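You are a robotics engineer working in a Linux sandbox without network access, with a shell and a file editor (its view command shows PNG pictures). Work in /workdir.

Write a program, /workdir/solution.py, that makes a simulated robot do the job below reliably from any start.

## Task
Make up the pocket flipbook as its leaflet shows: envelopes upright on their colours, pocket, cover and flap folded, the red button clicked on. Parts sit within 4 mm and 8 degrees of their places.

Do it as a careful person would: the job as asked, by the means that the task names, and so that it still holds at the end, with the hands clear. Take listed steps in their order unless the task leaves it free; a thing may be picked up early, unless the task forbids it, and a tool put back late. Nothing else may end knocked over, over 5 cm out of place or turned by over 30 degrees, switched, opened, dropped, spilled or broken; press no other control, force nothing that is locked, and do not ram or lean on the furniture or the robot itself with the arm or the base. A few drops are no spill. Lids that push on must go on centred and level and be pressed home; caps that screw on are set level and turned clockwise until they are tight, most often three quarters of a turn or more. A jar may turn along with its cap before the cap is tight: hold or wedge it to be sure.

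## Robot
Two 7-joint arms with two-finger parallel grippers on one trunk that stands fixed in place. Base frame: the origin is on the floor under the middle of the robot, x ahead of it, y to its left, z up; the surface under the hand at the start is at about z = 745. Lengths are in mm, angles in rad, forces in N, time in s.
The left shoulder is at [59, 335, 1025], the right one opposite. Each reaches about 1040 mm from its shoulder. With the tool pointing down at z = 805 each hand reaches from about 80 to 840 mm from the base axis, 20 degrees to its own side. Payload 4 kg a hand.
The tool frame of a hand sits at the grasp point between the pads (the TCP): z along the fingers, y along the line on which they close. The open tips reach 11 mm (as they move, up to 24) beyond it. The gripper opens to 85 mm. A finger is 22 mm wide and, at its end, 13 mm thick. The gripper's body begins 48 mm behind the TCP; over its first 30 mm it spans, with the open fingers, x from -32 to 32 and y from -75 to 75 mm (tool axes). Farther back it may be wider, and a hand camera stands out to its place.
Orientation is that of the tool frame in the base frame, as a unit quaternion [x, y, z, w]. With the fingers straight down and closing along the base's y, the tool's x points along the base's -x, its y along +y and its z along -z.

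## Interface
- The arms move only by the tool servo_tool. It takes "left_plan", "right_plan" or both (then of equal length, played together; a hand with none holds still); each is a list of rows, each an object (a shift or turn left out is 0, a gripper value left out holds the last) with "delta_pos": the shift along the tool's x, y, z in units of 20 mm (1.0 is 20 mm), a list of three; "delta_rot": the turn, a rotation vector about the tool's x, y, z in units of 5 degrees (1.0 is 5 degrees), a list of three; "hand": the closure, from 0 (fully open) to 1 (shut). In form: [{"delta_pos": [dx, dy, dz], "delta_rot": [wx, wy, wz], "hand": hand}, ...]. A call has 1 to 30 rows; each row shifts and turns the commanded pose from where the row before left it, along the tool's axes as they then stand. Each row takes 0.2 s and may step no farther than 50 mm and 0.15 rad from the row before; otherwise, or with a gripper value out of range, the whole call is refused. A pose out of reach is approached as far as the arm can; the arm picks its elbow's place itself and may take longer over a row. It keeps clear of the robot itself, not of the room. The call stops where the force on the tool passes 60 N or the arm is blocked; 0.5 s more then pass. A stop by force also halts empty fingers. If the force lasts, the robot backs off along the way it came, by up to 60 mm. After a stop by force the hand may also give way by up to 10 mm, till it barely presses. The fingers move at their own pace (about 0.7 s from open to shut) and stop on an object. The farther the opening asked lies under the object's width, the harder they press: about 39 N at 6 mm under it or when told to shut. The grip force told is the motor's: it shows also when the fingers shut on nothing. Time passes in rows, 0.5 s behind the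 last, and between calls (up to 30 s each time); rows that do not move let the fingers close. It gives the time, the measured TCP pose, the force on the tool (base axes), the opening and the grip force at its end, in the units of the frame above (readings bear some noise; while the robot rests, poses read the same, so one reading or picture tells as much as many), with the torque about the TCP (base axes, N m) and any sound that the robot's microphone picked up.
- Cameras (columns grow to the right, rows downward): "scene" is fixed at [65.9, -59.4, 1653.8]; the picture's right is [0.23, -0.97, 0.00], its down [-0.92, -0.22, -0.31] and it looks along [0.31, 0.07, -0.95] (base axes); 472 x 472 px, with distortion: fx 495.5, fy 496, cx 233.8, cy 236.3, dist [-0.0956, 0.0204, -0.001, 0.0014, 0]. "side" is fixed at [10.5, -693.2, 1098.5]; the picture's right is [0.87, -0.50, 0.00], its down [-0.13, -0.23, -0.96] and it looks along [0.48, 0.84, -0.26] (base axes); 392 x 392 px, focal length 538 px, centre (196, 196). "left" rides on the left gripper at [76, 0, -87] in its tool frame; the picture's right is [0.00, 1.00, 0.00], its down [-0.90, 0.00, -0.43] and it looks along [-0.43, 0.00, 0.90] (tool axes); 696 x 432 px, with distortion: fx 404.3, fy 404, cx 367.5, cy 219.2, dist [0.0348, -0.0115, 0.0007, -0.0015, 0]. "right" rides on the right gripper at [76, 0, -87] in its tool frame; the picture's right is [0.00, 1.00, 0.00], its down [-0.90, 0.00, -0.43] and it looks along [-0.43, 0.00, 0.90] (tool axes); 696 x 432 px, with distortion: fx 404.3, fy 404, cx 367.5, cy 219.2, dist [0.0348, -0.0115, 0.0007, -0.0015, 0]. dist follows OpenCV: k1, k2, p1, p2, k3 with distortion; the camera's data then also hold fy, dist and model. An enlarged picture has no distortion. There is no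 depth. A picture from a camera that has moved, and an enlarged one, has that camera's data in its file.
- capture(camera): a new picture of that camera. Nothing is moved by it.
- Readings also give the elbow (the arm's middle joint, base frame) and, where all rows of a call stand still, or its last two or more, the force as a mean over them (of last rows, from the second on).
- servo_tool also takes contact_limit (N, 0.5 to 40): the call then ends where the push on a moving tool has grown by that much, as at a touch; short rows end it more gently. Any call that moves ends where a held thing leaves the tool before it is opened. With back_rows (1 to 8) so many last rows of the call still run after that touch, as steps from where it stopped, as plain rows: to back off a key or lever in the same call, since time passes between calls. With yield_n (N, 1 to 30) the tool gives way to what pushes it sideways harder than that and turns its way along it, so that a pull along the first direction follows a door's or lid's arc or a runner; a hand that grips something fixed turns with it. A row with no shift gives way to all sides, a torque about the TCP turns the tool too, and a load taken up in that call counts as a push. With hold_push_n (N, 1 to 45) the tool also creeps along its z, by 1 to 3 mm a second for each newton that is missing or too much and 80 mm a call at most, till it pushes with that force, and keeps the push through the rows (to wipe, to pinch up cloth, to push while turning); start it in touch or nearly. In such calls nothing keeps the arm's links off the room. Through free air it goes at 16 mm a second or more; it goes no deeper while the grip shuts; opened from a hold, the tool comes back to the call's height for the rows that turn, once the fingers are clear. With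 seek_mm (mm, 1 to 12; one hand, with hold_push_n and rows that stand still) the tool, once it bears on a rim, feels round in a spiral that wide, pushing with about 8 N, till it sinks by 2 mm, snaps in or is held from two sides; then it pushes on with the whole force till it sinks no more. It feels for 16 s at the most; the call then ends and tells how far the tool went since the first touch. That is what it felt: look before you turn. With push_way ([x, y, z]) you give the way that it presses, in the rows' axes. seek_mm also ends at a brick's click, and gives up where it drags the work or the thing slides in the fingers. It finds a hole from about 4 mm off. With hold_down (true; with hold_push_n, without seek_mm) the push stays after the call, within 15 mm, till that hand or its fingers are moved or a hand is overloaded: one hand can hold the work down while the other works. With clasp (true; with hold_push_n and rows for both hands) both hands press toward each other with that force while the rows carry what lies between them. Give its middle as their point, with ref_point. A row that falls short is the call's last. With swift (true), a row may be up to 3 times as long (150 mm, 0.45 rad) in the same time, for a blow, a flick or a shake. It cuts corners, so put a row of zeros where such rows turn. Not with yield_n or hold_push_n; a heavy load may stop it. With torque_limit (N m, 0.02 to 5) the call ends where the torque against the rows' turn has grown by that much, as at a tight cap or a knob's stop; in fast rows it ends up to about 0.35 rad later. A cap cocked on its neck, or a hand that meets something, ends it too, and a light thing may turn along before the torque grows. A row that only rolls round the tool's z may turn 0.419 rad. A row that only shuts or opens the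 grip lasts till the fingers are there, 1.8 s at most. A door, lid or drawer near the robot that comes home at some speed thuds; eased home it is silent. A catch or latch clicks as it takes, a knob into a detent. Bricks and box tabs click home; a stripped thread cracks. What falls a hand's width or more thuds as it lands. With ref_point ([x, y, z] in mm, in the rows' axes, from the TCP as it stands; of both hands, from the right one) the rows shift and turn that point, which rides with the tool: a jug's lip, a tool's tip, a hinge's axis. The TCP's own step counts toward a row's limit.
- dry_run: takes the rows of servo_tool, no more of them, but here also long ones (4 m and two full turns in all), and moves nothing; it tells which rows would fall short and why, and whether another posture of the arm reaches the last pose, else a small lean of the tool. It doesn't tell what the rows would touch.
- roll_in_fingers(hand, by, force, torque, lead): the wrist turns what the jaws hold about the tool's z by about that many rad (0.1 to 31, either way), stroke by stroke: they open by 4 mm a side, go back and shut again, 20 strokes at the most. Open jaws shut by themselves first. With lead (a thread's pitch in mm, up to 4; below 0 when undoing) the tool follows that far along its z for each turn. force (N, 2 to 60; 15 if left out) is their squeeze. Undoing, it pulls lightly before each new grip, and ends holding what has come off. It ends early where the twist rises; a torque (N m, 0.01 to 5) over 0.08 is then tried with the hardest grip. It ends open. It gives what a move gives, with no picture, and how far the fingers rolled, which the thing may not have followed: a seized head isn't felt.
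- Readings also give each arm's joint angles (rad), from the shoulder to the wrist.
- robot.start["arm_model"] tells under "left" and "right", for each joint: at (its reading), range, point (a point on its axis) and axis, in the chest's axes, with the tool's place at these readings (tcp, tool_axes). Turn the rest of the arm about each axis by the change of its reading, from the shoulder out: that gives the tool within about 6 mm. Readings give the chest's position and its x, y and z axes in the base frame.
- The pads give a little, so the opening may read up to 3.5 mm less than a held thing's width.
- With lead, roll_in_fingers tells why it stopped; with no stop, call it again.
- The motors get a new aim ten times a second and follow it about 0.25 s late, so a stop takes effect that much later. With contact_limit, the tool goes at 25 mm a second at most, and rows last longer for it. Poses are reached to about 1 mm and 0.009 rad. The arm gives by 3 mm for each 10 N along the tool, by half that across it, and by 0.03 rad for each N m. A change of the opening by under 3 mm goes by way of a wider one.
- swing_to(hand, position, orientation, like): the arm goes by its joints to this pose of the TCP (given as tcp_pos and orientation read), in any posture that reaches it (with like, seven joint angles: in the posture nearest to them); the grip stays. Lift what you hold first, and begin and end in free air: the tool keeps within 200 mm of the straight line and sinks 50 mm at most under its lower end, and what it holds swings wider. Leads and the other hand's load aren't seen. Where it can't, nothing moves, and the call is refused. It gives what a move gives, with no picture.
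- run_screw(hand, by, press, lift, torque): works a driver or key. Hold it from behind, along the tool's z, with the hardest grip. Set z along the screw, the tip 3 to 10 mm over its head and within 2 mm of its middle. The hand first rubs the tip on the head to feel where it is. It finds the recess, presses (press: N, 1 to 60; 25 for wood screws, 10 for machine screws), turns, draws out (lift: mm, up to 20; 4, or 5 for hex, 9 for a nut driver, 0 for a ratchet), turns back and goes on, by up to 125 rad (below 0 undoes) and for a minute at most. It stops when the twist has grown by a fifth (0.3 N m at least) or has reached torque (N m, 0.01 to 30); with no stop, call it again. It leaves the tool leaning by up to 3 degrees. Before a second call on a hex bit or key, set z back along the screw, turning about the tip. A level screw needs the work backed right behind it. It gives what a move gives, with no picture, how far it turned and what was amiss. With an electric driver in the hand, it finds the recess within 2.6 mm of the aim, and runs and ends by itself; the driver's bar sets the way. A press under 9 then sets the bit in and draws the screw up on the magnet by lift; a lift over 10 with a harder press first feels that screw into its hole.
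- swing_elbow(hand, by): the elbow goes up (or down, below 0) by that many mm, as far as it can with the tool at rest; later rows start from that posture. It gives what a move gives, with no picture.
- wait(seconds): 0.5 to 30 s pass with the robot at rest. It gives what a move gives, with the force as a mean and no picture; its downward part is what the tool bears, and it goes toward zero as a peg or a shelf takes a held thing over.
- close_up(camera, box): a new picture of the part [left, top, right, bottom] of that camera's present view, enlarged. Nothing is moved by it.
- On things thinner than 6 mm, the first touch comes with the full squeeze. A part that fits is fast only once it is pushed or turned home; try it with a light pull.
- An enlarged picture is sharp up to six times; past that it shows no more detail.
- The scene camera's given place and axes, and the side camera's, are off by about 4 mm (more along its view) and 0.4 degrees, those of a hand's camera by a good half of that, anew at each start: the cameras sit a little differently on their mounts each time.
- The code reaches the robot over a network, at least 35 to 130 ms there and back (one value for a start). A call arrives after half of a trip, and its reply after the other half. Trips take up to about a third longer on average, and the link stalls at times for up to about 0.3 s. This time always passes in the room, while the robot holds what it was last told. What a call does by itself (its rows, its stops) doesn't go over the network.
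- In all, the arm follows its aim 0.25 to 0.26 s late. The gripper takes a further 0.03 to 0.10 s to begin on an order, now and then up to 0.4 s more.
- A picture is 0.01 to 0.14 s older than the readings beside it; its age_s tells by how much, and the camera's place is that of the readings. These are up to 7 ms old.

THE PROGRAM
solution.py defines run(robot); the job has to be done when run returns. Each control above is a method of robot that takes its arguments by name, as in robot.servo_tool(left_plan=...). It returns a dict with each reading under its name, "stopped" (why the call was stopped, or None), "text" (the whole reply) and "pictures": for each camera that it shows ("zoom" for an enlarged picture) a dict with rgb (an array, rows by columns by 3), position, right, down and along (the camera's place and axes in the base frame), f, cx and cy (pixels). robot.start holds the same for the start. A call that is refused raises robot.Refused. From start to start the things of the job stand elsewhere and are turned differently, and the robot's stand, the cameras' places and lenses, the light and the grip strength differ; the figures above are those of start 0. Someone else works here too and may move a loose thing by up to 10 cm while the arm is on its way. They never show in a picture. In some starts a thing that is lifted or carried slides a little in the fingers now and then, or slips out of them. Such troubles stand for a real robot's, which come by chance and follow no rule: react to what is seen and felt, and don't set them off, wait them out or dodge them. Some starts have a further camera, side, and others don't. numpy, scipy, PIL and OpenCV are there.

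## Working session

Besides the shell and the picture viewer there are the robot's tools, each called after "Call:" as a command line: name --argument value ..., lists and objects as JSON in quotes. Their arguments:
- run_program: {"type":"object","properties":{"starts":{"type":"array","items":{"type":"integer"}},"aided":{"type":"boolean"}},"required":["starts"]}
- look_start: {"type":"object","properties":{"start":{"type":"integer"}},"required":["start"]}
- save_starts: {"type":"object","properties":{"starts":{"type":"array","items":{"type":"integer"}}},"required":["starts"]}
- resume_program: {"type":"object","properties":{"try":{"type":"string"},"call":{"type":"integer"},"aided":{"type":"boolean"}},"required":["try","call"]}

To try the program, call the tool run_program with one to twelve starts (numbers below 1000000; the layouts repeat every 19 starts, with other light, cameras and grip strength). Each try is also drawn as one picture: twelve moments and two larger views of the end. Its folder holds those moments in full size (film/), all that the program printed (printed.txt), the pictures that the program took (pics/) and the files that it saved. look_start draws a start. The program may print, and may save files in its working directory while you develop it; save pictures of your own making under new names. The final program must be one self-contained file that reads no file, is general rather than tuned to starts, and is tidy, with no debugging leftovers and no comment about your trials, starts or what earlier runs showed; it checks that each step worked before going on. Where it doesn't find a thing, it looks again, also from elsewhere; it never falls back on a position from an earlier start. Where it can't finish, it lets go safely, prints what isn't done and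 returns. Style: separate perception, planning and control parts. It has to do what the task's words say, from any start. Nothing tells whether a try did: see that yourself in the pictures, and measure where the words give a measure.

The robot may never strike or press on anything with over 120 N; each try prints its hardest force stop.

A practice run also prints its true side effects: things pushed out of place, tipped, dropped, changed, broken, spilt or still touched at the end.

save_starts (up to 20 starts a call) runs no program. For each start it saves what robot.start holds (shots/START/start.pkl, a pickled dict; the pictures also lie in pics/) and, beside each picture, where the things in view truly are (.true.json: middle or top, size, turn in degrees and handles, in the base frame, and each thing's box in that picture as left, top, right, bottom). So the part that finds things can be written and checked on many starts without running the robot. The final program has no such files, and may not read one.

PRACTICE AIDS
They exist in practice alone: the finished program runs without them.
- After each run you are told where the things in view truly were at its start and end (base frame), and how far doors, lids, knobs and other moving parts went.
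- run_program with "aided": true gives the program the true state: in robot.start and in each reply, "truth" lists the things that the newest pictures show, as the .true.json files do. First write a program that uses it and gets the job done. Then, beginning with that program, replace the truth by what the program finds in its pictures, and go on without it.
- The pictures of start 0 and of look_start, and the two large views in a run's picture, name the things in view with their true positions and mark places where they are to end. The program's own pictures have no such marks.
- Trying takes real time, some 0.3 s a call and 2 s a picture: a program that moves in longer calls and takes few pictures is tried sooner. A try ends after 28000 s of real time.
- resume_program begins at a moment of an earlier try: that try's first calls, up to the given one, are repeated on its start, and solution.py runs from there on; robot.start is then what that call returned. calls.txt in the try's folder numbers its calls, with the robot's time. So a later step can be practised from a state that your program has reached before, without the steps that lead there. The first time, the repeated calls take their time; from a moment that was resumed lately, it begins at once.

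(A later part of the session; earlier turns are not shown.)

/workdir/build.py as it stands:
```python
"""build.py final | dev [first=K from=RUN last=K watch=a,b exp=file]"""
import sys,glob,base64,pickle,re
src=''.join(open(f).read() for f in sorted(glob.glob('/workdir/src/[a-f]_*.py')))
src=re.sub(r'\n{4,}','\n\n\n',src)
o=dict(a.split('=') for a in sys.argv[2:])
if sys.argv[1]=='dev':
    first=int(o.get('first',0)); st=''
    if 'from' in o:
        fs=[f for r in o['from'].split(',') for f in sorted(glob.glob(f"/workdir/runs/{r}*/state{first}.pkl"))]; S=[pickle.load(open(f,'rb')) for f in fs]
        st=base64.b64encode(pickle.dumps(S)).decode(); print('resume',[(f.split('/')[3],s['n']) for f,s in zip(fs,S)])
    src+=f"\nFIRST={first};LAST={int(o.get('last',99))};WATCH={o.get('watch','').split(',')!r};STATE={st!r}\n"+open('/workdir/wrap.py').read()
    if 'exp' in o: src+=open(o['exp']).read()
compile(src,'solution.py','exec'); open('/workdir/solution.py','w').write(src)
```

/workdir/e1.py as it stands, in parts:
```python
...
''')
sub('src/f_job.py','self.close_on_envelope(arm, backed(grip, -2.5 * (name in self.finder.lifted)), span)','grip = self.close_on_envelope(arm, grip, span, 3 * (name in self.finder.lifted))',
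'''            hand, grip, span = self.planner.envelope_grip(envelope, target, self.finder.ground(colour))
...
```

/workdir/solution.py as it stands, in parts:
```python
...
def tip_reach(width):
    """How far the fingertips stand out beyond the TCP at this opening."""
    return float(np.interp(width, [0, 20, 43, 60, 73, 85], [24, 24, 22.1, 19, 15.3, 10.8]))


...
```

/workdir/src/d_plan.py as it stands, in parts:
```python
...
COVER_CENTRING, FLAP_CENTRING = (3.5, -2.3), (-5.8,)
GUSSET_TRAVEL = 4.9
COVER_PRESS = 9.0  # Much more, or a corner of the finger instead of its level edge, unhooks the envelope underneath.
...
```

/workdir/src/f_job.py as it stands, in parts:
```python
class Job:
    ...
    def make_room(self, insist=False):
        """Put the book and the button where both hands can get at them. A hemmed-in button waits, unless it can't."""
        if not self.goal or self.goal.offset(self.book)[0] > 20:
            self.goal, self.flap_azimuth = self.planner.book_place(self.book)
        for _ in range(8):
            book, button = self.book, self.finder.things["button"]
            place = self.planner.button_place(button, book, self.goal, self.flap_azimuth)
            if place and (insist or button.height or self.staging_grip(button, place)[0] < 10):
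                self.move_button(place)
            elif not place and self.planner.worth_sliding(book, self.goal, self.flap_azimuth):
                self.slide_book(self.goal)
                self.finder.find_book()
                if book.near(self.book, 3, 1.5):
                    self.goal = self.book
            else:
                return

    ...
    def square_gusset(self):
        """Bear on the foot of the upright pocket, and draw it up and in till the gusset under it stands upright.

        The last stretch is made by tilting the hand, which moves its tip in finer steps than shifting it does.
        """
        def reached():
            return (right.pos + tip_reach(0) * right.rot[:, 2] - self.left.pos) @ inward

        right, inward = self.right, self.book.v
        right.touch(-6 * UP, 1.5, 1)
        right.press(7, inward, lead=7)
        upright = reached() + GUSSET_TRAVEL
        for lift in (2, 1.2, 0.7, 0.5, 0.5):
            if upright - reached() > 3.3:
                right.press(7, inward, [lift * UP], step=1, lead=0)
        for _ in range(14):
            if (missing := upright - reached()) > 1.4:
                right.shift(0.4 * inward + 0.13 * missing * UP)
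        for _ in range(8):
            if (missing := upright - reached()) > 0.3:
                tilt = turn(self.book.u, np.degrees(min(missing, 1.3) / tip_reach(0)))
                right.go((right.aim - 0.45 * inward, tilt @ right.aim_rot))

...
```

```bash
cd /workdir && sed -i 's/^GUSSET_TRAVEL = 4.9$/GUSSET_TRAVEL = 4.8/' src/d_plan.py && python - <<'E'
p='src/f_job.py'; s=open(p).read()
for a,b in (("min(missing, 1.3) / tip_reach(0)","min(missing, 0.9) / tip_reach(0)"),
            ("if upright - reached() > 3.3:","if upright - reached() > 3.2:"),
            ('''        for _ in range(8):
            if (missing := upright - reached()) > 0.3:''','''        for _ in range(9):
            if (missing := upright - reached()) > 0.3:''')):
    assert a in s; s=s.replace(a,b)
open(p,'w').write(s)
E
python build.py final && cp solution.py old/cand_119.py && cp -r src old/src_119; grep -n "def square_gusset" -A26 solution.py
```

```text
1897:    def square_gusset(self):
1898-        """Bear on the foot of the upright pocket, and draw it up and in till the gusset under it stands upright.
1899-
1900-        The last stretch is made by tilting the hand, which moves its tip in finer steps than shifting it does.
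1901-        """
1902-        def reached():
1903-            return (right.pos + tip_reach(0) * right.rot[:, 2] - self.left.pos) @ inward
1904-
1905-        right, inward = self.right, self.book.v
1906-        right.touch(-6 * UP, 1.5, 1)
1907-        right.press(7, inward, lead=7)
1908-        upright = reached() + GUSSET_TRAVEL
1909-        for lift in (2, 1.2, 0.7, 0.5, 0.5):
1910-            if upright - reached() > 3.2:
1911-                right.press(7, inward, [lift * UP], step=1, lead=0)
1912-        for _ in range(14):
1913-            if (missing := upright - reached()) > 1.4:
1914-                right.shift(0.4 * inward + 0.13 * missing * UP)
1915-        for _ in range(9):
1916-            if (missing := upright - reached()) > 0.3:
1917-                tilt = turn(self.book.u, np.degrees(min(missing, 0.9) / tip_reach(0)))
1918-                right.go((right.aim - 0.45 * inward, tilt @ right.aim_rot))
1919-
1920-    def crease(self, arm, fold, pose, opening, angles, later):
1921-        """Slide a fingertip along the table to a panel's edge and lift the edge, so that the panel stays raised."""
1922-        book = self.book
1923-        self.body.approach(arm, book.pose(pose), opening, self.way(later))
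```

Call:
run_program --starts '[271,272,273,274,275,276,277,278,279,280,281,282]'

```text
start 271: the program ran to its end; ended at 553 s after 291 calls; force stops 0; side effects: none; picture: runs/119_start271/film.png
truly, at the start (base frame, mm): scored flipbook middle [381.0, -38.0, 755.0], turned -96.0 degrees; hook-backed envelope middle [412.0, 212.0, 759.0], turned -87.0 degrees; hook-backed envelope middle [297.0, -158.0, 759.0], turned -106.0 degrees; hook-backed envelope middle [379.0, -182.0, 759.0], turned -106.0 degrees; hook-backed envelope middle [326.0, 207.0, 759.0], turned -87.0 degrees; closure button middle [276.0, 118.0, 751.0], turned 149.0 degrees; pocket flipbook leaflet middle [608.0, 22.0, 878.0], turned -77.0 degrees; scored flipbook cover middle [391.0, 55.0, 751.0], turned to 6.9 degrees (shut 90.0, open 0.0); envelope rest middle [369.0, 210.0, 751.0], turned 3.0 degrees; scored flipbook closure flap middle [374.0, -108.0, 752.0], turned to 22.0 degrees (shut 90.0, open 0.0); snowy roof middle [372.0, 298.0, 775.0], turned -90.0 degrees; tall fir half middle [531.0, 310.0, 797.0], turned -90.0 degrees; scored flipbook spine middle [386.0, 9.0, 746.0], turned to -0.0 degrees (shut 90.0, open 0.0); window wall middle [469.0, 330.0, 780.0], turned -90.0 degrees; scored flipbook wing middle [376.0, -86.0, 746.0], turned to -0.0 degrees (shut 90.0, open 0.0); envelope rest middle [338.0, -170.0, 751.0], turned -16.0 degrees
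truly, at the end (base frame, mm): scored flipbook middle [382.0, -29.0, 755.0], turned -97.0 degrees; hook-backed envelope middle [414.0, -31.0, 753.0], turned 83.0 degrees; hook-backed envelope middle [352.0, -24.0, 753.0], turned 83.0 degrees; hook-backed envelope middle [414.0, -33.0, 748.0], turned -97.0 degrees; hook-backed envelope middle [354.0, -25.0, 748.0], turned -97.0 degrees; closure button middle [380.0, -48.0, 764.0], turned 141.0 degrees; door wall middle [469.0, 498.0, 796.0], turned -90.0 degrees; short fir half middle [469.0, 414.0, 785.0], turned -90.0 degrees; snowy roof middle [372.0, 298.0, 775.0], turned -90.0 degrees; village base middle [300.0, 530.0, 754.0], turned -90.0 degrees; window wall middle [469.0, 330.0, 780.0], turned -90.0 degrees; gable wall middle [531.0, 394.0, 806.0], turned -90.0 degrees; battery tea light middle [270.0, 305.0, 763.0], turned -90.0 degrees; window wall middle [469.0, 582.0, 790.0], turned -90.0 degrees; window wall middle [531.0, 478.0, 790.0], turned -90.0 degrees; tall fir half middle [531.0, 310.0, 797.0], turned -90.0 degrees
truly, parts that move: scored flipbook cover turns from 90 (shut) to 0 (open) degrees: 6.9 at the start, 2.8 to 95.6 on the way, 88.6 at the end; scored flipbook closure flap turns from 90 (shut) to 0 (open) degrees: 22 at the start, -0.2 to 94.4 on the way, 91.2 at the end; scored flipbook spine turns from 90 (shut) to 0 (open) degrees: -0 at the start, -3.2 to 99.9 on the way, 91.1 at the end; scored flipbook wing turns from 90 (shut) to 0 (open) degrees: -0 at the start, -1.8 to 104 on the way, 87.9 at the end; scored flipbook gusset turns from 90 (shut) to 0 (open) degrees: -0 at the start, -0 to 94.2 on the way, 84.1 at the end; scored flipbook pocket turns from 90 (shut) to 0 (open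) degrees: 20 at the start, 7.3 to 97.3 on the way, 94.6 at the end
The flipbook is made up.

start 272: the program ran to its end; ended at 578 s after 299 calls; force stops 0; side effects: none; picture: runs/119_start272/film.png
truly, at the start (base frame, mm): scored flipbook middle [456.0, 78.0, 755.0], turned -67.0 degrees; hook-backed envelope middle [435.0, 290.0, 759.0], turned -93.0 degrees; hook-backed envelope middle [393.0, -70.0, 759.0], turned -85.0 degrees; hook-backed envelope middle [478.0, -63.0, 759.0], turned -85.0 degrees; hook-backed envelope middle [349.0, 294.0, 759.0], turned -93.0 degrees; closure button middle [369.0, -135.0, 751.0], turned 19.0 degrees; window wall middle [519.0, 430.0, 780.0], turned -90.0 degrees; snowy roof middle [422.0, 398.0, 775.0], turned -90.0 degrees; tall fir half middle [581.0, 410.0, 797.0], turned -90.0 degrees; envelope rest middle [392.0, 292.0, 751.0], turned -3.0 degrees; gable wall middle [581.0, 494.0, 806.0], turned -90.0 degrees; envelope rest middle [435.0, -66.0, 751.0], turned 5.0 degrees; short fir half middle [519.0, 514.0, 785.0], turned -90.0 degrees; scored flipbook closure flap middle [483.0, 13.0, 752.0], turned to 22.0 degrees (shut 90.0, open 0.0); scored flipbook cover middle [420.0, 164.0, 751.0], turned to 6.9 degrees (shut 90.0, open 0.0); battery tea light middle [320.0, 405.0, 763.0], turned -90.0 degrees
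truly, at the end (base frame, mm): scored flipbook middle [453.0, 79.0, 755.0], turned -67.0 degrees; hook-backed envelope middle [483.0, 94.0, 753.0], turned 112.0 degrees; hook-backed envelope middle [424.0, 69.0, 753.0], turned 112.0 degrees; hook-backed envelope middle [482.0, 90.0, 748.0], turned -68.0 degrees; hook-backed envelope middle [425.0, 68.0, 748.0], turned -67.0 degrees; closure button middle [460.0, 62.0, 764.0], turned 26.0 degrees; snowy roof middle [422.0, 398.0, 775.0], turned -90.0 degrees; battery tea light middle [320.0, 405.0, 763.0], turned -90.0 degrees; window wall middle [519.0, 430.0, 780.0], turned -90.0 degrees; envelope rest middle [392.0, 292.0, 751.0], turned -3.0 degrees; short fir half middle [519.0, 514.0, 785.0], turned -90.0 degrees; village base middle [350.0, 630.0, 754.0], turned -90.0 degrees; gable wall middle [581.0, 494.0, 806.0], turned -90.0 degrees; door wall middle [519.0, 598.0, 796.0], turned -90.0 degrees; tall fir half middle [581.0, 410.0, 797.0], turned -90.0 degrees; window wall middle [581.0, 578.0, 790.0], turned -90.0 degrees
truly, parts that move: scored flipbook closure flap turns from 90 (shut) to 0 (open) degrees: 22 at the start, -0.1 to 96.4 on the way, 93.9 at the end; scored flipbook cover turns from 90 (shut) to 0 (open) degrees: 6.9 at the start, 2.9 to 96.4 on the way, 85.7 at the end; scored flipbook wing turns from 90 (shut) to 0 (open) degrees: -0 at the start, -2 to 103.2 on the way, 85.1 at the end; scored flipbook pocket turns from 90 (shut) to 0 (open) degrees: 20 at the start, -1.6 to 98 on the way, 65.2 at the end; scored flipbook gusset turns from 90 (shut) to 0 (open) degrees: -0 at the start, -0 to 122.5 on the way, 113.1 at the end; scored flipbook spine turns from 90 (shut) to 0 (open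) degrees: -0 at the start, -3.2 to 99.9 on the way, 94 at the end
The flipbook is made up.

start 273: the program ran to its end; ended at 547 s after 289 calls; force stops 0; side effects: none; picture: runs/119_start273/film.png
truly, at the start (base frame, mm): scored flipbook middle [372.0, 70.0, 755.0], turned -110.0 degrees; hook-backed envelope middle [348.0, 257.0, 759.0], turned -77.0 degrees; hook-backed envelope middle [298.0, -104.0, 759.0], turned -111.0 degrees; hook-backed envelope middle [378.0, -136.0, 759.0], turned -111.0 degrees; hook-backed envelope middle [265.0, 237.0, 759.0], turned -77.0 degrees; closure button middle [504.0, -165.0, 751.0], turned -15.0 degrees; gable wall middle [531.0, 444.0, 806.0], turned -90.0 degrees; tall fir half middle [531.0, 360.0, 797.0], turned -90.0 degrees; window wall middle [469.0, 380.0, 780.0], turned -90.0 degrees; short fir half middle [469.0, 464.0, 785.0], turned -90.0 degrees; envelope rest middle [338.0, -120.0, 751.0], turned -21.0 degrees; window wall middle [531.0, 528.0, 790.0], turned -90.0 degrees; snowy roof middle [372.0, 348.0, 775.0], turned -90.0 degrees; door wall middle [469.0, 548.0, 796.0], turned -90.0 degrees; scored flipbook closure flap middle [348.0, 4.0, 752.0], turned to 22.0 degrees (shut 90.0, open 0.0); scored flipbook wing middle [355.0, 25.0, 746.0], turned to -0.0 degrees (shut 90.0, open 0.0)
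truly, at the end (base frame, mm): scored flipbook middle [369.0, 67.0, 755.0], turned -111.0 degrees; hook-backed envelope middle [400.0, 57.0, 753.0], turned 69.0 degrees; hook-backed envelope middle [341.0, 79.0, 753.0], turned 69.0 degrees; hook-backed envelope middle [399.0, 56.0, 748.0], turned -110.0 degrees; hook-backed envelope middle [339.0, 79.0, 748.0], turned -111.0 degrees; closure button middle [362.0, 49.0, 764.0], turned 11.0 degrees; snowy roof middle [372.0, 348.0, 775.0], turned -90.0 degrees; short fir half middle [469.0, 464.0, 785.0], turned -90.0 degrees; window wall middle [469.0, 380.0, 780.0], turned -90.0 degrees; battery tea light middle [270.0, 355.0, 763.0], turned -90.0 degrees; door wall middle [469.0, 548.0, 796.0], turned -90.0 degrees; gable wall middle [531.0, 444.0, 806.0], turned -90.0 degrees; village base middle [300.0, 580.0, 754.0], turned -90.0 degrees; tall fir half middle [531.0, 360.0, 797.0], turned -90.0 degrees; window wall middle [531.0, 528.0, 790.0], turned -90.0 degrees; envelope rest middle [307.0, 247.0, 751.0], turned 13.0 degrees
truly, parts that move: scored flipbook closure flap turns from 90 (shut) to 0 (open) degrees: 22 at the start, 0 to 90 on the way, 86.5 at the end; scored flipbook wing turns from 90 (shut) to 0 (open) degrees: -0 at the start, -1.8 to 98.2 on the way, 92.6 at the end; scored flipbook spine turns from 90 (shut) to 0 (open) degrees: -0 at the start, -3.2 to 99.9 on the way, 83.6 at the end; scored flipbook cover turns from 90 (shut) to 0 (open) degrees: 6.9 at the start, 2.9 to 97.9 on the way, 96.1 at the end; scored flipbook gusset turns from 90 (shut) to 0 (open) degrees: -0 at the start, -0 to 96.9 on the way, 90 at the end; scored flipbook pocket turns from 90 (shut) to 0 (open) degrees: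 20 at the start, 4.3 to 97 on the way, 88.7 at the end
The flipbook is made up.

start 274: the program ran to its end; ended at 664 s after 324 calls; force stops 0; side effects: none; picture: runs/119_start274/film.png
truly, at the start (base frame, mm): scored flipbook middle [342.0, -61.0, 755.0], turned -105.0 degrees; hook-backed envelope middle [364.0, 118.0, 759.0], turned -103.0 degrees; hook-backed envelope middle [304.0, -247.0, 759.0], turned -89.0 degrees; hook-backed envelope middle [390.0, -245.0, 759.0], turned -89.0 degrees; hook-backed envelope middle [280.0, 137.0, 759.0], turned -103.0 degrees; closure button middle [303.0, -178.0, 751.0], turned -86.0 degrees; pocket flipbook leaflet middle [636.0, -39.0, 878.0], turned -86.0 degrees; envelope rest middle [347.0, -246.0, 751.0], turned 1.0 degrees; scored flipbook cover middle [366.0, 29.0, 751.0], turned to 6.9 degrees (shut 90.0, open 0.0); scored flipbook spine middle [354.0, -15.0, 746.0], turned to -0.0 degrees (shut 90.0, open 0.0); scored flipbook closure flap middle [325.0, -129.0, 752.0], turned to 22.0 degrees (shut 90.0, open 0.0); tall fir half middle [531.0, 260.0, 797.0], turned -90.0 degrees; envelope rest middle [322.0, 128.0, 751.0], turned -13.0 degrees; snowy roof middle [372.0, 248.0, 775.0], turned -90.0 degrees; window wall middle [469.0, 280.0, 780.0], turned -90.0 degrees; scored flipbook wing middle [330.0, -108.0, 746.0], turned to -0.0 degrees (shut 90.0, open 0.0)
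truly, at the end (base frame, mm): scored flipbook middle [380.0, -62.0, 755.0], turned -97.0 degrees; hook-backed envelope middle [411.0, -64.0, 753.0], turned 83.0 degrees; hook-backed envelope middle [350.0, -58.0, 753.0], turned 83.0 degrees; hook-backed envelope middle [412.0, -66.0, 748.0], turned -98.0 degrees; hook-backed envelope middle [350.0, -57.0, 748.0], turned -98.0 degrees; closure button middle [377.0, -80.0, 764.0], turned 14.0 degrees; door wall middle [469.0, 448.0, 796.0], turned -90.0 degrees; village base middle [300.0, 480.0, 754.0], turned -90.0 degrees; short fir half middle [469.0, 364.0, 785.0], turned -90.0 degrees; window wall middle [469.0, 532.0, 790.0], turned -90.0 degrees; window wall middle [531.0, 428.0, 790.0], turned -90.0 degrees; gable wall middle [531.0, 344.0, 806.0], turned -90.0 degrees; snowy roof middle [372.0, 248.0, 775.0], turned -90.0 degrees; window wall middle [469.0, 280.0, 780.0], turned -90.0 degrees; gable wall middle [531.0, 512.0, 796.0], turned -90.0 degrees; card holder middle [500.0, 480.0, 752.0], turned -90.0 degrees
truly, parts that move: scored flipbook cover turns from 90 (shut) to 0 (open) degrees: 6.9 at the start, 2.5 to 89.8 on the way, 83.5 at the end; scored flipbook spine turns from 90 (shut) to 0 (open) degrees: -0 at the start, -3.2 to 99.9 on the way, 96.2 at the end; scored flipbook closure flap turns from 90 (shut) to 0 (open) degrees: 22 at the start, -0.3 to 95.8 on the way, 93.6 at the end; scored flipbook wing turns from 90 (shut) to 0 (open) degrees: -0 at the start, -1.9 to 97.9 on the way, 85.4 at the end; scored flipbook gusset turns from 90 (shut) to 0 (open) degrees: -0 at the start, -0 to 95 on the way, 91.9 at the end; scored flipbook pocket turns from 90 (shut) to 0 (open) degrees: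 20 at the start, 3.7 to 96.6 on the way, 87 at the end
The flipbook is made up.

start 275: the program ran to its end; ended at 572 s after 293 calls; force stops 0; side effects: none; picture: runs/119_start275/film.png
truly, at the start (base frame, mm): scored flipbook middle [387.0, 105.0, 755.0], turned -99.0 degrees; hook-backed envelope middle [419.0, 290.0, 759.0], turned -99.0 degrees; hook-backed envelope middle [325.0, -104.0, 759.0], turned -74.0 degrees; hook-backed envelope middle [408.0, -80.0, 759.0], turned -74.0 degrees; hook-backed envelope middle [334.0, 304.0, 759.0], turned -99.0 degrees; closure button middle [489.0, 64.0, 751.0], turned -100.0 degrees; window wall middle [519.0, 430.0, 780.0], turned -90.0 degrees; snowy roof middle [422.0, 398.0, 775.0], turned -90.0 degrees; tall fir half middle [581.0, 410.0, 797.0], turned -90.0 degrees; gable wall middle [581.0, 494.0, 806.0], turned -90.0 degrees; short fir half middle [519.0, 514.0, 785.0], turned -90.0 degrees; envelope rest middle [366.0, -92.0, 751.0], turned 16.0 degrees; door wall middle [519.0, 598.0, 796.0], turned -90.0 degrees; window wall middle [581.0, 578.0, 790.0], turned -90.0 degrees; envelope rest middle [376.0, 297.0, 751.0], turned -9.0 degrees; battery tea light middle [320.0, 405.0, 763.0], turned -90.0 degrees
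truly, at the end (base frame, mm): scored flipbook middle [382.0, 94.0, 755.0], turned -99.0 degrees; hook-backed envelope middle [414.0, 92.0, 753.0], turned 82.0 degrees; hook-backed envelope middle [351.0, 100.0, 753.0], turned 82.0 degrees; hook-backed envelope middle [413.0, 89.0, 748.0], turned -99.0 degrees; hook-backed envelope middle [350.0, 99.0, 748.0], turned -99.0 degrees; closure button middle [379.0, 75.0, 764.0], turned -78.0 degrees; snowy roof middle [422.0, 398.0, 775.0], turned -90.0 degrees; battery tea light middle [320.0, 405.0, 763.0], turned -90.0 degrees; window wall middle [519.0, 430.0, 780.0], turned -90.0 degrees; envelope rest middle [376.0, 297.0, 751.0], turned -9.0 degrees; short fir half middle [519.0, 514.0, 785.0], turned -90.0 degrees; village base middle [350.0, 630.0, 754.0], turned -90.0 degrees; gable wall middle [581.0, 494.0, 806.0], turned -90.0 degrees; door wall middle [519.0, 598.0, 796.0], turned -90.0 degrees; tall fir half middle [581.0, 410.0, 797.0], turned -90.0 degrees; window wall middle [581.0, 578.0, 790.0], turned -90.0 degrees
truly, parts that move: scored flipbook closure flap turns from 90 (shut) to 0 (open) degrees: 22 at the start, -0.1 to 93 on the way, 91.5 at the end; scored flipbook wing turns from 90 (shut) to 0 (open) degrees: -0 at the start, -1.7 to 103.4 on the way, 87.5 at the end; scored flipbook cover turns from 90 (shut) to 0 (open) degrees: 6.9 at the start, 2.8 to 92.3 on the way, 86.4 at the end; scored flipbook spine turns from 90 (shut) to 0 (open) degrees: -0 at the start, -3.2 to 99.9 on the way, 93.3 at the end; scored flipbook gusset turns from 90 (shut) to 0 (open) degrees: -0 at the start, -0 to 95.4 on the way, 89.4 at the end; scored flipbook pocket turns from 90 (shut) to 0 (open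) degrees: 20 at the start, 6.1 to 95.8 on the way, 89.4 at the end
The flipbook is made up.

start 276: the program ran to its end; ended at 627 s after 323 calls; force stops 0; side effects: none; picture: runs/119_start276/film.png
truly, at the start (base frame, mm): scored flipbook middle [428.0, 43.0, 755.0], turned -67.0 degrees; hook-backed envelope middle [527.0, 235.0, 759.0], turned -103.0 degrees; hook-backed envelope middle [409.0, -122.0, 759.0], turned -86.0 degrees; hook-backed envelope middle [495.0, -117.0, 759.0], turned -86.0 degrees; hook-backed envelope middle [443.0, 255.0, 759.0], turned -103.0 degrees; closure button middle [338.0, -78.0, 751.0], turned -162.0 degrees; snowy roof middle [472.0, 348.0, 775.0], turned -90.0 degrees; envelope rest middle [452.0, -120.0, 751.0], turned 4.0 degrees; window wall middle [569.0, 380.0, 780.0], turned -90.0 degrees; envelope rest middle [485.0, 245.0, 751.0], turned -13.0 degrees; scored flipbook closure flap middle [455.0, -22.0, 752.0], turned to 22.0 degrees (shut 90.0, open 0.0); battery tea light middle [370.0, 355.0, 763.0], turned -90.0 degrees; tall fir half middle [631.0, 360.0, 797.0], turned -90.0 degrees; scored flipbook wing middle [447.0, -1.0, 746.0], turned to -0.0 degrees (shut 90.0, open 0.0); scored flipbook pocket middle [360.0, 3.0, 751.0], turned to 20.0 degrees (shut 90.0, open 0.0); gable wall middle [631.0, 444.0, 806.0], turned -90.0 degrees
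truly, at the end (base frame, mm): scored flipbook middle [433.0, 33.0, 755.0], turned -68.0 degrees; hook-backed envelope middle [461.0, 47.0, 753.0], turned 113.0 degrees; hook-backed envelope middle [405.0, 22.0, 753.0], turned 112.0 degrees; hook-backed envelope middle [462.0, 45.0, 748.0], turned -68.0 degrees; hook-backed envelope middle [403.0, 22.0, 748.0], turned -68.0 degrees; closure button middle [440.0, 16.0, 764.0], turned -156.0 degrees; battery tea light middle [370.0, 355.0, 763.0], turned -90.0 degrees; snowy roof middle [472.0, 348.0, 775.0], turned -90.0 degrees; village base middle [400.0, 580.0, 754.0], turned -90.0 degrees; short fir half middle [569.0, 464.0, 785.0], turned -90.0 degrees; window wall middle [569.0, 380.0, 780.0], turned -90.0 degrees; door wall middle [569.0, 548.0, 796.0], turned -90.0 degrees; envelope rest middle [485.0, 245.0, 751.0], turned -13.0 degrees; gable wall middle [631.0, 444.0, 806.0], turned -90.0 degrees; window wall middle [569.0, 632.0, 790.0], turned -90.0 degrees; tall fir half middle [631.0, 360.0, 797.0], turned -90.0 degrees
truly, parts that move: scored flipbook closure flap turns from 90 (shut) to 0 (open) degrees: 22 at the start, -0.1 to 98.9 on the way, 96.8 at the end; scored flipbook wing turns from 90 (shut) to 0 (open) degrees: -0 at the start, -1.9 to 103.6 on the way, 82.1 at the end; scored flipbook pocket turns from 90 (shut) to 0 (open) degrees: 20 at the start, 6.9 to 100.7 on the way, 84.1 at the end; scored flipbook spine turns from 90 (shut) to 0 (open) degrees: -0 at the start, -3.2 to 99.9 on the way, 87.1 at the end; scored flipbook cover turns from 90 (shut) to 0 (open) degrees: 6.9 at the start, 2.8 to 99 on the way, 92.6 at the end; scored flipbook gusset turns from 90 (shut) to 0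 (open) degrees: -0 at the start, -0 to 101 on the way, 94.7 at the end
The flipbook is made up.

start 277: the program ran to its end; ended at 718 s after 338 calls; force stops 0; side effects: none; picture: runs/119_start277/film.png
truly, at the start (base frame, mm): scored flipbook middle [373.0, -65.0, 755.0], turned -92.0 degrees; hook-backed envelope middle [446.0, 160.0, 759.0], turned -91.0 degrees; hook-backed envelope middle [263.0, -203.0, 759.0], turned -93.0 degrees; hook-backed envelope middle [349.0, -208.0, 759.0], turned -93.0 degrees; hook-backed envelope middle [360.0, 162.0, 759.0], turned -91.0 degrees; closure button middle [480.0, 88.0, 751.0], turned -111.0 degrees; scored flipbook closure flap middle [370.0, -135.0, 752.0], turned to 22.0 degrees (shut 90.0, open 0.0); envelope rest middle [306.0, -206.0, 751.0], turned -3.0 degrees; scored flipbook wing middle [371.0, -113.0, 746.0], turned to -0.0 degrees (shut 90.0, open 0.0); pocket flipbook leaflet middle [658.0, 9.0, 878.0], turned -76.0 degrees; envelope rest middle [403.0, 161.0, 751.0], turned -1.0 degrees; scored flipbook cover middle [375.0, 29.0, 751.0], turned to 6.9 degrees (shut 90.0, open 0.0); scored flipbook spine middle [374.0, -17.0, 746.0], turned to -0.0 degrees (shut 90.0, open 0.0); scored flipbook pocket middle [294.0, -74.0, 751.0], turned to 20.0 degrees (shut 90.0, open 0.0); scored flipbook gusset middle [310.0, -63.0, 746.0], turned to -0.0 degrees (shut 90.0, open 0.0); tall fir half middle [531.0, 310.0, 797.0], turned -90.0 degrees
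truly, at the end (base frame, mm): scored flipbook middle [371.0, -47.0, 755.0], turned -92.0 degrees; hook-backed envelope middle [404.0, -46.0, 753.0], turned 88.0 degrees; hook-backed envelope middle [341.0, -44.0, 753.0], turned 88.0 degrees; hook-backed envelope middle [402.0, -47.0, 748.0], turned -92.0 degrees; hook-backed envelope middle [342.0, -45.0, 748.0], turned -92.0 degrees; closure button middle [371.0, -66.0, 764.0], turned -68.0 degrees; door wall middle [469.0, 498.0, 796.0], turned -90.0 degrees; short fir half middle [469.0, 414.0, 785.0], turned -90.0 degrees; snowy roof middle [372.0, 298.0, 775.0], turned -90.0 degrees; village base middle [300.0, 530.0, 754.0], turned -90.0 degrees; window wall middle [469.0, 330.0, 780.0], turned -90.0 degrees; gable wall middle [531.0, 394.0, 806.0], turned -90.0 degrees; battery tea light middle [270.0, 305.0, 763.0], turned -90.0 degrees; window wall middle [469.0, 582.0, 790.0], turned -90.0 degrees; window wall middle [531.0, 478.0, 790.0], turned -90.0 degrees; tall fir half middle [531.0, 310.0, 797.0], turned -90.0 degrees
truly, parts that move: scored flipbook closure flap turns from 90 (shut) to 0 (open) degrees: 22 at the start, -0.3 to 91 on the way, 87.1 at the end; scored flipbook wing turns from 90 (shut) to 0 (open) degrees: -0 at the start, -1.7 to 103.1 on the way, 92 at the end; scored flipbook cover turns from 90 (shut) to 0 (open) degrees: 6.9 at the start, 2.8 to 91.5 on the way, 90.2 at the end; scored flipbook spine turns from 90 (shut) to 0 (open) degrees: -0 at the start, -3.2 to 99.9 on the way, 89.5 at the end; scored flipbook pocket turns from 90 (shut) to 0 (open) degrees: 20 at the start, 13.4 to 100 on the way, 97.8 at the end; scored flipbook gusset turns from 90 (shut) to 0 (open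) degrees: -0 at the start, -1.7 to 91.2 on the way, 80.8 at the end
The flipbook is made up.

start 278: the program ran to its end; ended at 554 s after 281 calls; force stops 0; side effects: none; picture: runs/119_start278/film.png
truly, at the start (base frame, mm): scored flipbook middle [481.0, -29.0, 755.0], turned -109.0 degrees; hook-backed envelope middle [483.0, 156.0, 759.0], turned -87.0 degrees; hook-backed envelope middle [430.0, -257.0, 759.0], turned -76.0 degrees; hook-backed envelope middle [514.0, -235.0, 759.0], turned -76.0 degrees; hook-backed envelope middle [397.0, 151.0, 759.0], turned -87.0 degrees; closure button middle [338.0, 53.0, 751.0], turned -123.0 degrees; envelope rest middle [472.0, -246.0, 751.0], turned 14.0 degrees; snowy roof middle [472.0, 248.0, 775.0], turned -90.0 degrees; window wall middle [569.0, 280.0, 780.0], turned -90.0 degrees; tall fir half middle [631.0, 260.0, 797.0], turned -90.0 degrees; envelope rest middle [440.0, 153.0, 751.0], turned 3.0 degrees; scored flipbook cover middle [511.0, 59.0, 751.0], turned to 6.9 degrees (shut 90.0, open 0.0); gable wall middle [631.0, 344.0, 806.0], turned -90.0 degrees; scored flipbook closure flap middle [459.0, -96.0, 752.0], turned to 22.0 degrees (shut 90.0, open 0.0); short fir half middle [569.0, 364.0, 785.0], turned -90.0 degrees; scored flipbook spine middle [497.0, 16.0, 746.0], turned to -0.0 degrees (shut 90.0, open 0.0)
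truly, at the end (base frame, mm): scored flipbook middle [478.0, -33.0, 755.0], turned -108.0 degrees; hook-backed envelope middle [507.0, -40.0, 753.0], turned 71.0 degrees; hook-backed envelope middle [449.0, -22.0, 753.0], turned 71.0 degrees; hook-backed envelope middle [508.0, -43.0, 748.0], turned -109.0 degrees; hook-backed envelope middle [449.0, -23.0, 748.0], turned -108.0 degrees; closure button middle [472.0, -51.0, 764.0], turned 143.0 degrees; village base middle [400.0, 480.0, 754.0], turned -90.0 degrees; battery tea light middle [370.0, 255.0, 763.0], turned -90.0 degrees; snowy roof middle [472.0, 248.0, 775.0], turned -90.0 degrees; short fir half middle [569.0, 364.0, 785.0], turned -90.0 degrees; envelope rest middle [472.0, -246.0, 751.0], turned 14.0 degrees; window wall middle [569.0, 280.0, 780.0], turned -90.0 degrees; gable wall middle [631.0, 344.0, 806.0], turned -90.0 degrees; card holder middle [600.0, 480.0, 752.0], turned -90.0 degrees; envelope rest middle [440.0, 153.0, 751.0], turned 3.0 degrees; tall fir half middle [631.0, 260.0, 797.0], turned -90.0 degrees
truly, parts that move: scored flipbook cover turns from 90 (shut) to 0 (open) degrees: 6.9 at the start, 2.9 to 98 on the way, 92 at the end; scored flipbook closure flap turns from 90 (shut) to 0 (open) degrees: 22 at the start, -0.1 to 90.8 on the way, 88.6 at the end; scored flipbook spine turns from 90 (shut) to 0 (open) degrees: -0 at the start, -3.2 to 99.8 on the way, 87.7 at the end; scored flipbook wing turns from 90 (shut) to 0 (open) degrees: -0 at the start, -2 to 107.2 on the way, 90.4 at the end; scored flipbook gusset turns from 90 (shut) to 0 (open) degrees: -0 at the start, -0 to 92.7 on the way, 80.9 at the end; scored flipbook pocket turns from 90 (shut) to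 0 (open) degrees: 20 at the start, 11.5 to 100.1 on the way, 97.7 at the end
The flipbook is made up.

start 279: the program ran to its end; ended at 663 s after 315 calls; force stops 0; side effects: none; picture: runs/119_start279/film.png
truly, at the start (base frame, mm): scored flipbook middle [381.0, -88.0, 755.0], turned -74.0 degrees; hook-backed envelope middle [397.0, 87.0, 759.0], turned -91.0 degrees; hook-backed envelope middle [322.0, -283.0, 759.0], turned -106.0 degrees; hook-backed envelope middle [405.0, -306.0, 759.0], turned -106.0 degrees; hook-backed envelope middle [311.0, 88.0, 759.0], turned -91.0 degrees; closure button middle [279.0, -41.0, 751.0], turned -109.0 degrees; scored flipbook cover middle [355.0, 1.0, 751.0], turned to 6.9 degrees (shut 90.0, open 0.0); pocket flipbook leaflet middle [626.0, -107.0, 878.0], turned -87.0 degrees; envelope rest middle [354.0, 87.0, 751.0], turned -1.0 degrees; scored flipbook spine middle [368.0, -43.0, 746.0], turned to -0.0 degrees (shut 90.0, open 0.0); tall fir half middle [531.0, 210.0, 797.0], turned -90.0 degrees; snowy roof middle [372.0, 198.0, 775.0], turned -90.0 degrees; window wall middle [469.0, 230.0, 780.0], turned -90.0 degrees; scored flipbook wing middle [395.0, -135.0, 746.0], turned to -0.0 degrees (shut 90.0, open 0.0); scored flipbook closure flap middle [401.0, -156.0, 752.0], turned to 22.0 degrees (shut 90.0, open 0.0); scored flipbook gusset middle [321.0, -106.0, 746.0], turned to -0.0 degrees (shut 90.0, open 0.0)
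truly, at the end (base frame, mm): scored flipbook middle [415.0, -88.0, 755.0], turned -94.0 degrees; hook-backed envelope middle [446.0, -89.0, 753.0], turned 86.0 degrees; hook-backed envelope middle [385.0, -85.0, 753.0], turned 86.0 degrees; hook-backed envelope middle [447.0, -90.0, 748.0], turned -94.0 degrees; hook-backed envelope middle [385.0, -86.0, 748.0], turned -94.0 degrees; closure button middle [414.0, -107.0, 764.0], turned -36.0 degrees; village base middle [300.0, 430.0, 754.0], turned -90.0 degrees; door wall middle [469.0, 398.0, 796.0], turned -90.0 degrees; window wall middle [469.0, 482.0, 790.0], turned -90.0 degrees; short fir half middle [469.0, 314.0, 785.0], turned -90.0 degrees; envelope rest middle [364.0, -295.0, 751.0], turned -16.0 degrees; gable wall middle [531.0, 462.0, 796.0], turned -90.0 degrees; window wall middle [531.0, 378.0, 790.0], turned -90.0 degrees; card holder middle [500.0, 430.0, 752.0], turned -90.0 degrees; gable wall middle [531.0, 294.0, 806.0], turned -90.0 degrees; tall fir half middle [531.0, 546.0, 796.0], turned -90.0 degrees
truly, parts that move: scored flipbook cover turns from 90 (shut) to 0 (open) degrees: 6.9 at the start, 2.9 to 94.7 on the way, 89.8 at the end; scored flipbook spine turns from 90 (shut) to 0 (open) degrees: -0 at the start, -3.2 to 99.9 on the way, 89.9 at the end; scored flipbook wing turns from 90 (shut) to 0 (open) degrees: -0 at the start, -1.7 to 104.2 on the way, 82.1 at the end; scored flipbook closure flap turns from 90 (shut) to 0 (open) degrees: 22 at the start, -0.2 to 98.9 on the way, 96.9 at the end; scored flipbook gusset turns from 90 (shut) to 0 (open) degrees: -0 at the start, -0 to 95.3 on the way, 88 at the end; scored flipbook pocket turns from 90 (shut) to 0 (open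) degrees: 20 at the start, 8.3 to 98 on the way, 90.8 at the end
The flipbook is made up.

start 280: the program ran to its end; ended at 629 s after 308 calls; force stops 0; side effects: none; picture: runs/119_start280/film.png
truly, at the start (base frame, mm): scored flipbook middle [382.0, -55.0, 755.0], turned -86.0 degrees; hook-backed envelope middle [420.0, 162.0, 759.0], turned -96.0 degrees; hook-backed envelope middle [269.0, -161.0, 759.0], turned -114.0 degrees; hook-backed envelope middle [347.0, -196.0, 759.0], turned -114.0 degrees; hook-backed envelope middle [335.0, 170.0, 759.0], turned -96.0 degrees; closure button middle [237.0, 56.0, 751.0], turned -135.0 degrees; pocket flipbook leaflet middle [661.0, -1.0, 878.0], turned -102.0 degrees; tall fir half middle [531.0, 310.0, 797.0], turned -90.0 degrees; envelope rest middle [377.0, 166.0, 751.0], turned -6.0 degrees; window wall middle [469.0, 330.0, 780.0], turned -90.0 degrees; scored flipbook cover middle [376.0, 38.0, 751.0], turned to 6.9 degrees (shut 90.0, open 0.0); snowy roof middle [372.0, 298.0, 775.0], turned -90.0 degrees; scored flipbook spine middle [379.0, -7.0, 746.0], turned to -0.0 degrees (shut 90.0, open 0.0); gable wall middle [531.0, 394.0, 806.0], turned -90.0 degrees; scored flipbook closure flap middle [387.0, -125.0, 752.0], turned to 22.0 degrees (shut 90.0, open 0.0); short fir half middle [469.0, 414.0, 785.0], turned -90.0 degrees
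truly, at the end (base frame, mm): scored flipbook middle [381.0, -51.0, 755.0], turned -87.0 degrees; hook-backed envelope middle [414.0, -47.0, 753.0], turned 93.0 degrees; hook-backed envelope middle [348.0, -50.0, 753.0], turned 92.0 degrees; hook-backed envelope middle [414.0, -48.0, 748.0], turned -87.0 degrees; hook-backed envelope middle [351.0, -51.0, 748.0], turned -87.0 degrees; closure button middle [382.0, -70.0, 764.0], turned 138.0 degrees; door wall middle [469.0, 498.0, 796.0], turned -90.0 degrees; short fir half middle [469.0, 414.0, 785.0], turned -90.0 degrees; snowy roof middle [372.0, 298.0, 775.0], turned -90.0 degrees; village base middle [300.0, 530.0, 754.0], turned -90.0 degrees; window wall middle [469.0, 330.0, 780.0], turned -90.0 degrees; battery tea light middle [270.0, 305.0, 763.0], turned -90.0 degrees; gable wall middle [531.0, 394.0, 806.0], turned -90.0 degrees; window wall middle [531.0, 478.0, 790.0], turned -90.0 degrees; tall fir half middle [531.0, 310.0, 797.0], turned -90.0 degrees; card holder middle [500.0, 530.0, 752.0], turned -90.0 degrees
truly, parts that move: scored flipbook cover turns from 90 (shut) to 0 (open) degrees: 6.9 at the start, 2.8 to 97.1 on the way, 91 at the end; scored flipbook spine turns from 90 (shut) to 0 (open) degrees: -0 at the start, -3.2 to 99.9 on the way, 88.7 at the end; scored flipbook closure flap turns from 90 (shut) to 0 (open) degrees: 22 at the start, -0.2 to 97.2 on the way, 94.7 at the end; scored flipbook gusset turns from 90 (shut) to 0 (open) degrees: -0 at the start, -0 to 99.2 on the way, 95 at the end; scored flipbook pocket turns from 90 (shut) to 0 (open) degrees: 20 at the start, 2.2 to 98.4 on the way, 83.8 at the end; scored flipbook wing turns from 90 (shut) to 0 (open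) degrees: -0 at the start, -1.9 to 98 on the way, 84.3 at the end
The flipbook is made up.

start 281: the program ran to its end; ended at 623 s after 311 calls; force stops 0; side effects: none; picture: runs/119_start281/film.png
truly, at the start (base frame, mm): scored flipbook middle [430.0, -76.0, 755.0], turned -97.0 degrees; hook-backed envelope middle [520.0, 108.0, 759.0], turned -87.0 degrees; hook-backed envelope middle [309.0, -249.0, 759.0], turned -97.0 degrees; hook-backed envelope middle [394.0, -259.0, 759.0], turned -97.0 degrees; hook-backed envelope middle [434.0, 103.0, 759.0], turned -87.0 degrees; closure button middle [529.0, -309.0, 751.0], turned 77.0 degrees; tall fir half middle [581.0, 210.0, 797.0], turned -90.0 degrees; window wall middle [519.0, 230.0, 780.0], turned -90.0 degrees; gable wall middle [581.0, 294.0, 806.0], turned -90.0 degrees; snowy roof middle [422.0, 198.0, 775.0], turned -90.0 degrees; envelope rest middle [477.0, 105.0, 751.0], turned 3.0 degrees; short fir half middle [519.0, 314.0, 785.0], turned -90.0 degrees; scored flipbook closure flap middle [421.0, -146.0, 752.0], turned to 22.0 degrees (shut 90.0, open 0.0); envelope rest middle [352.0, -254.0, 751.0], turned -7.0 degrees; scored flipbook wing middle [424.0, -124.0, 746.0], turned to -0.0 degrees (shut 90.0, open 0.0); pocket flipbook leaflet middle [670.0, -72.0, 878.0], turned -91.0 degrees
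truly, at the end (base frame, mm): scored flipbook middle [434.0, -89.0, 755.0], turned -96.0 degrees; hook-backed envelope middle [464.0, -88.0, 753.0], turned 83.0 degrees; hook-backed envelope middle [406.0, -84.0, 753.0], turned 84.0 degrees; hook-backed envelope middle [464.0, -92.0, 748.0], turned -96.0 degrees; hook-backed envelope middle [403.0, -84.0, 748.0], turned -96.0 degrees; closure button middle [432.0, -107.0, 764.0], turned 161.0 degrees; village base middle [350.0, 430.0, 754.0], turned -90.0 degrees; door wall middle [519.0, 398.0, 796.0], turned -90.0 degrees; window wall middle [519.0, 482.0, 790.0], turned -90.0 degrees; envelope rest middle [352.0, -254.0, 751.0], turned -7.0 degrees; short fir half middle [519.0, 314.0, 785.0], turned -90.0 degrees; gable wall middle [581.0, 462.0, 796.0], turned -90.0 degrees; window wall middle [581.0, 378.0, 790.0], turned -90.0 degrees; card holder middle [550.0, 430.0, 752.0], turned -90.0 degrees; battery tea light middle [320.0, 205.0, 763.0], turned -90.0 degrees; snowy roof middle [422.0, 198.0, 775.0], turned -90.0 degrees
truly, parts that move: scored flipbook closure flap turns from 90 (shut) to 0 (open) degrees: 22 at the start, -0.1 to 93.2 on the way, 91.2 at the end; scored flipbook wing turns from 90 (shut) to 0 (open) degrees: -0 at the start, -1.7 to 104.9 on the way, 87.9 at the end; scored flipbook spine turns from 90 (shut) to 0 (open) degrees: -0 at the start, -3.2 to 99.9 on the way, 88.4 at the end; scored flipbook cover turns from 90 (shut) to 0 (open) degrees: 6.9 at the start, 2.9 to 95.3 on the way, 91.3 at the end; scored flipbook gusset turns from 90 (shut) to 0 (open) degrees: -0 at the start, -0 to 93.5 on the way, 84.9 at the end; scored flipbook pocket turns from 90 (shut) to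 0 (open) degrees: 20 at the start, 9.4 to 99.9 on the way, 93.8 at the end
The flipbook is made up.

start 282: the program ran to its end; ended at 605 s after 308 calls; force stops 0; side effects: none; picture: runs/119_start282/film.png
truly, at the start (base frame, mm): scored flipbook middle [429.0, -41.0, 755.0], turned -100.0 degrees; hook-backed envelope middle [398.0, 151.0, 759.0], turned -88.0 degrees; hook-backed envelope middle [331.0, -211.0, 759.0], turned -110.0 degrees; hook-backed envelope middle [412.0, -240.0, 759.0], turned -110.0 degrees; hook-backed envelope middle [312.0, 148.0, 759.0], turned -88.0 degrees; closure button middle [368.0, -125.0, 751.0], turned 73.0 degrees; tall fir half middle [581.0, 260.0, 797.0], turned -90.0 degrees; window wall middle [519.0, 280.0, 780.0], turned -90.0 degrees; snowy roof middle [422.0, 248.0, 775.0], turned -90.0 degrees; scored flipbook cover middle [444.0, 51.0, 751.0], turned to 6.9 degrees (shut 90.0, open 0.0); pocket flipbook leaflet middle [629.0, -63.0, 878.0], turned -86.0 degrees; gable wall middle [581.0, 344.0, 806.0], turned -90.0 degrees; scored flipbook spine middle [437.0, 6.0, 746.0], turned to -0.0 degrees (shut 90.0, open 0.0); envelope rest middle [355.0, 150.0, 751.0], turned 2.0 degrees; short fir half middle [519.0, 364.0, 785.0], turned -90.0 degrees; envelope rest middle [371.0, -226.0, 751.0], turned -20.0 degrees
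truly, at the end (base frame, mm): scored flipbook middle [430.0, -44.0, 755.0], turned -100.0 degrees; hook-backed envelope middle [463.0, -46.0, 753.0], turned 80.0 degrees; hook-backed envelope middle [400.0, -38.0, 753.0], turned 80.0 degrees; hook-backed envelope middle [461.0, -49.0, 748.0], turned -100.0 degrees; hook-backed envelope middle [401.0, -38.0, 748.0], turned -100.0 degrees; closure button middle [426.0, -63.0, 764.0], turned 4.0 degrees; village base middle [350.0, 480.0, 754.0], turned -90.0 degrees; door wall middle [519.0, 448.0, 796.0], turned -90.0 degrees; short fir half middle [519.0, 364.0, 785.0], turned -90.0 degrees; window wall middle [519.0, 532.0, 790.0], turned -90.0 degrees; battery tea light middle [320.0, 255.0, 763.0], turned -90.0 degrees; snowy roof middle [422.0, 248.0, 775.0], turned -90.0 degrees; window wall middle [519.0, 280.0, 780.0], turned -90.0 degrees; window wall middle [581.0, 428.0, 790.0], turned -90.0 degrees; envelope rest middle [371.0, -226.0, 751.0], turned -20.0 degrees; gable wall middle [581.0, 344.0, 806.0], turned -90.0 degrees
truly, parts that move: scored flipbook cover turns from 90 (shut) to 0 (open) degrees: 6.9 at the start, 2.8 to 97.5 on the way, 91.7 at the end; scored flipbook spine turns from 90 (shut) to 0 (open) degrees: -0 at the start, -3.2 to 99.9 on the way, 88 at the end; scored flipbook closure flap turns from 90 (shut) to 0 (open) degrees: 22 at the start, -0.2 to 93 on the way, 90.6 at the end; scored flipbook gusset turns from 90 (shut) to 0 (open) degrees: -0 at the start, -0 to 95.4 on the way, 88.5 at the end; scored flipbook pocket turns from 90 (shut) to 0 (open) degrees: 20 at the start, 5.5 to 96.7 on the way, 90.2 at the end; scored flipbook wing turns from 90 (shut) to 0 (open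) degrees: -0 at the start, -2.1 to 105.4 on the way, 88.5 at the end
The flipbook is made up.
```

```bash
cd /workdir && cmp solution.py old/cand_119.py && echo same && cp old/cand_119.py old/final_119.py && wc -l solution.py && awk 'length>120' solution.py | wc -l && python -c "import ast;ast.parse(open('solution.py').read())" && ls runs | tail -15 && cat /tmp/m.py; grep -n -i -E "truth|open\(|pickle|imwrite|debug|trial|start [0-9]" solution.py | head -20
```

```text
same
2141 solution.py
0
118_start268
118_start269
118_start270
119_start271
119_start272
119_start273
119_start274
119_start275
119_start276
119_start277
119_start278
119_start279
119_start280
119_start281
119_start282
import numpy as np
D={248:((381,-26,-86),[(412,-23,94),(351,-27,93),(413,-23,-86),(351,-28,-86)],(382,-45),93.4),
249:((362,-39,-98),[(393,-42,81),(332,-33,81),(393,-42,-98),(331,-35,-99)],(359,-58),90),
250:((464,-69,-86),[(494,-66,94),(434,-71,95),(495,-68,-86),(434,-70,-85)],(465,-88),91),
251:((517,-51,-111),[(547,-59,69),(489,-37,69),(548,-63,-111),(486,-39,-113)],(510,-69),82.8),
252:((383,-29,-97),[(415,-30,84),(352,-24,83),(413,-33,-96),(352,-27,-97)],(380,-48),85.1),
253:((455,78,-67),[(482,94,112),(425,68,112),(483,91,-67),(425,69,-68)],(462,61),83.1),
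254:((373,69,-111),[(402,59,68),(346,82,69),(405,58,-111),(346,81,-111)],(366,51),86.2),
255:((378,-56,-98),[(412,-59,82),(349,-51,82),(410,-60,-98),(349,-52,-98)],(376,-74),90.2),
256:((384,95,-99),[(417,93,81),(354,102,81),(415,91,-98),(354,100,-99)],(381,76),83.1),
257:((425,33,-67),[(453,47,113),(397,23,113),(453,45,-67),(398,22,-67)],(432,16),94.2),
258:((378,-48,-92),[(409,-47,88),(348,-46,88),(408,-49,-92),(348,-45,-92)],(377,-67),89.7),
259:((482,-31,-109),[(512,-40,71),(454,-20,71),(513,-42,-109),(452,-21,-109)],(475,-49),92.9)}
for k,(b,E,bt,s) in D.items():
    a=np.radians(b[2]); R=np.array([[np.cos(a),np.sin(a)],[-np.sin(a),np.cos(a)]])
    L=np.array([R@(np.array(e[:2])-b[:2]) for e in E]); 
    uc=-43-8.7*np.cos(np.radians(s))+41.5
    W=np.array([[uc,31],[uc,-31],[0,31],[0,-31]])
    print(k,np.round(np.linalg.norm(L-W,axis=1),1),[int((e[2]-b[2]+90)%180-90) for e in E],np.round(R@(np.array(bt)-b[:2]),1), np.round((L-W).mean(0),1))
394:        def misfit(trial):
395:            return np.concatenate([np.sum((view.project(shape(trial, view)[0][good]) - pixels) * across, 1)
398:        values = least_squares(lambda trial: np.r_[misfit(trial), 0.3 * (trial - guess) / spread], values,
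```

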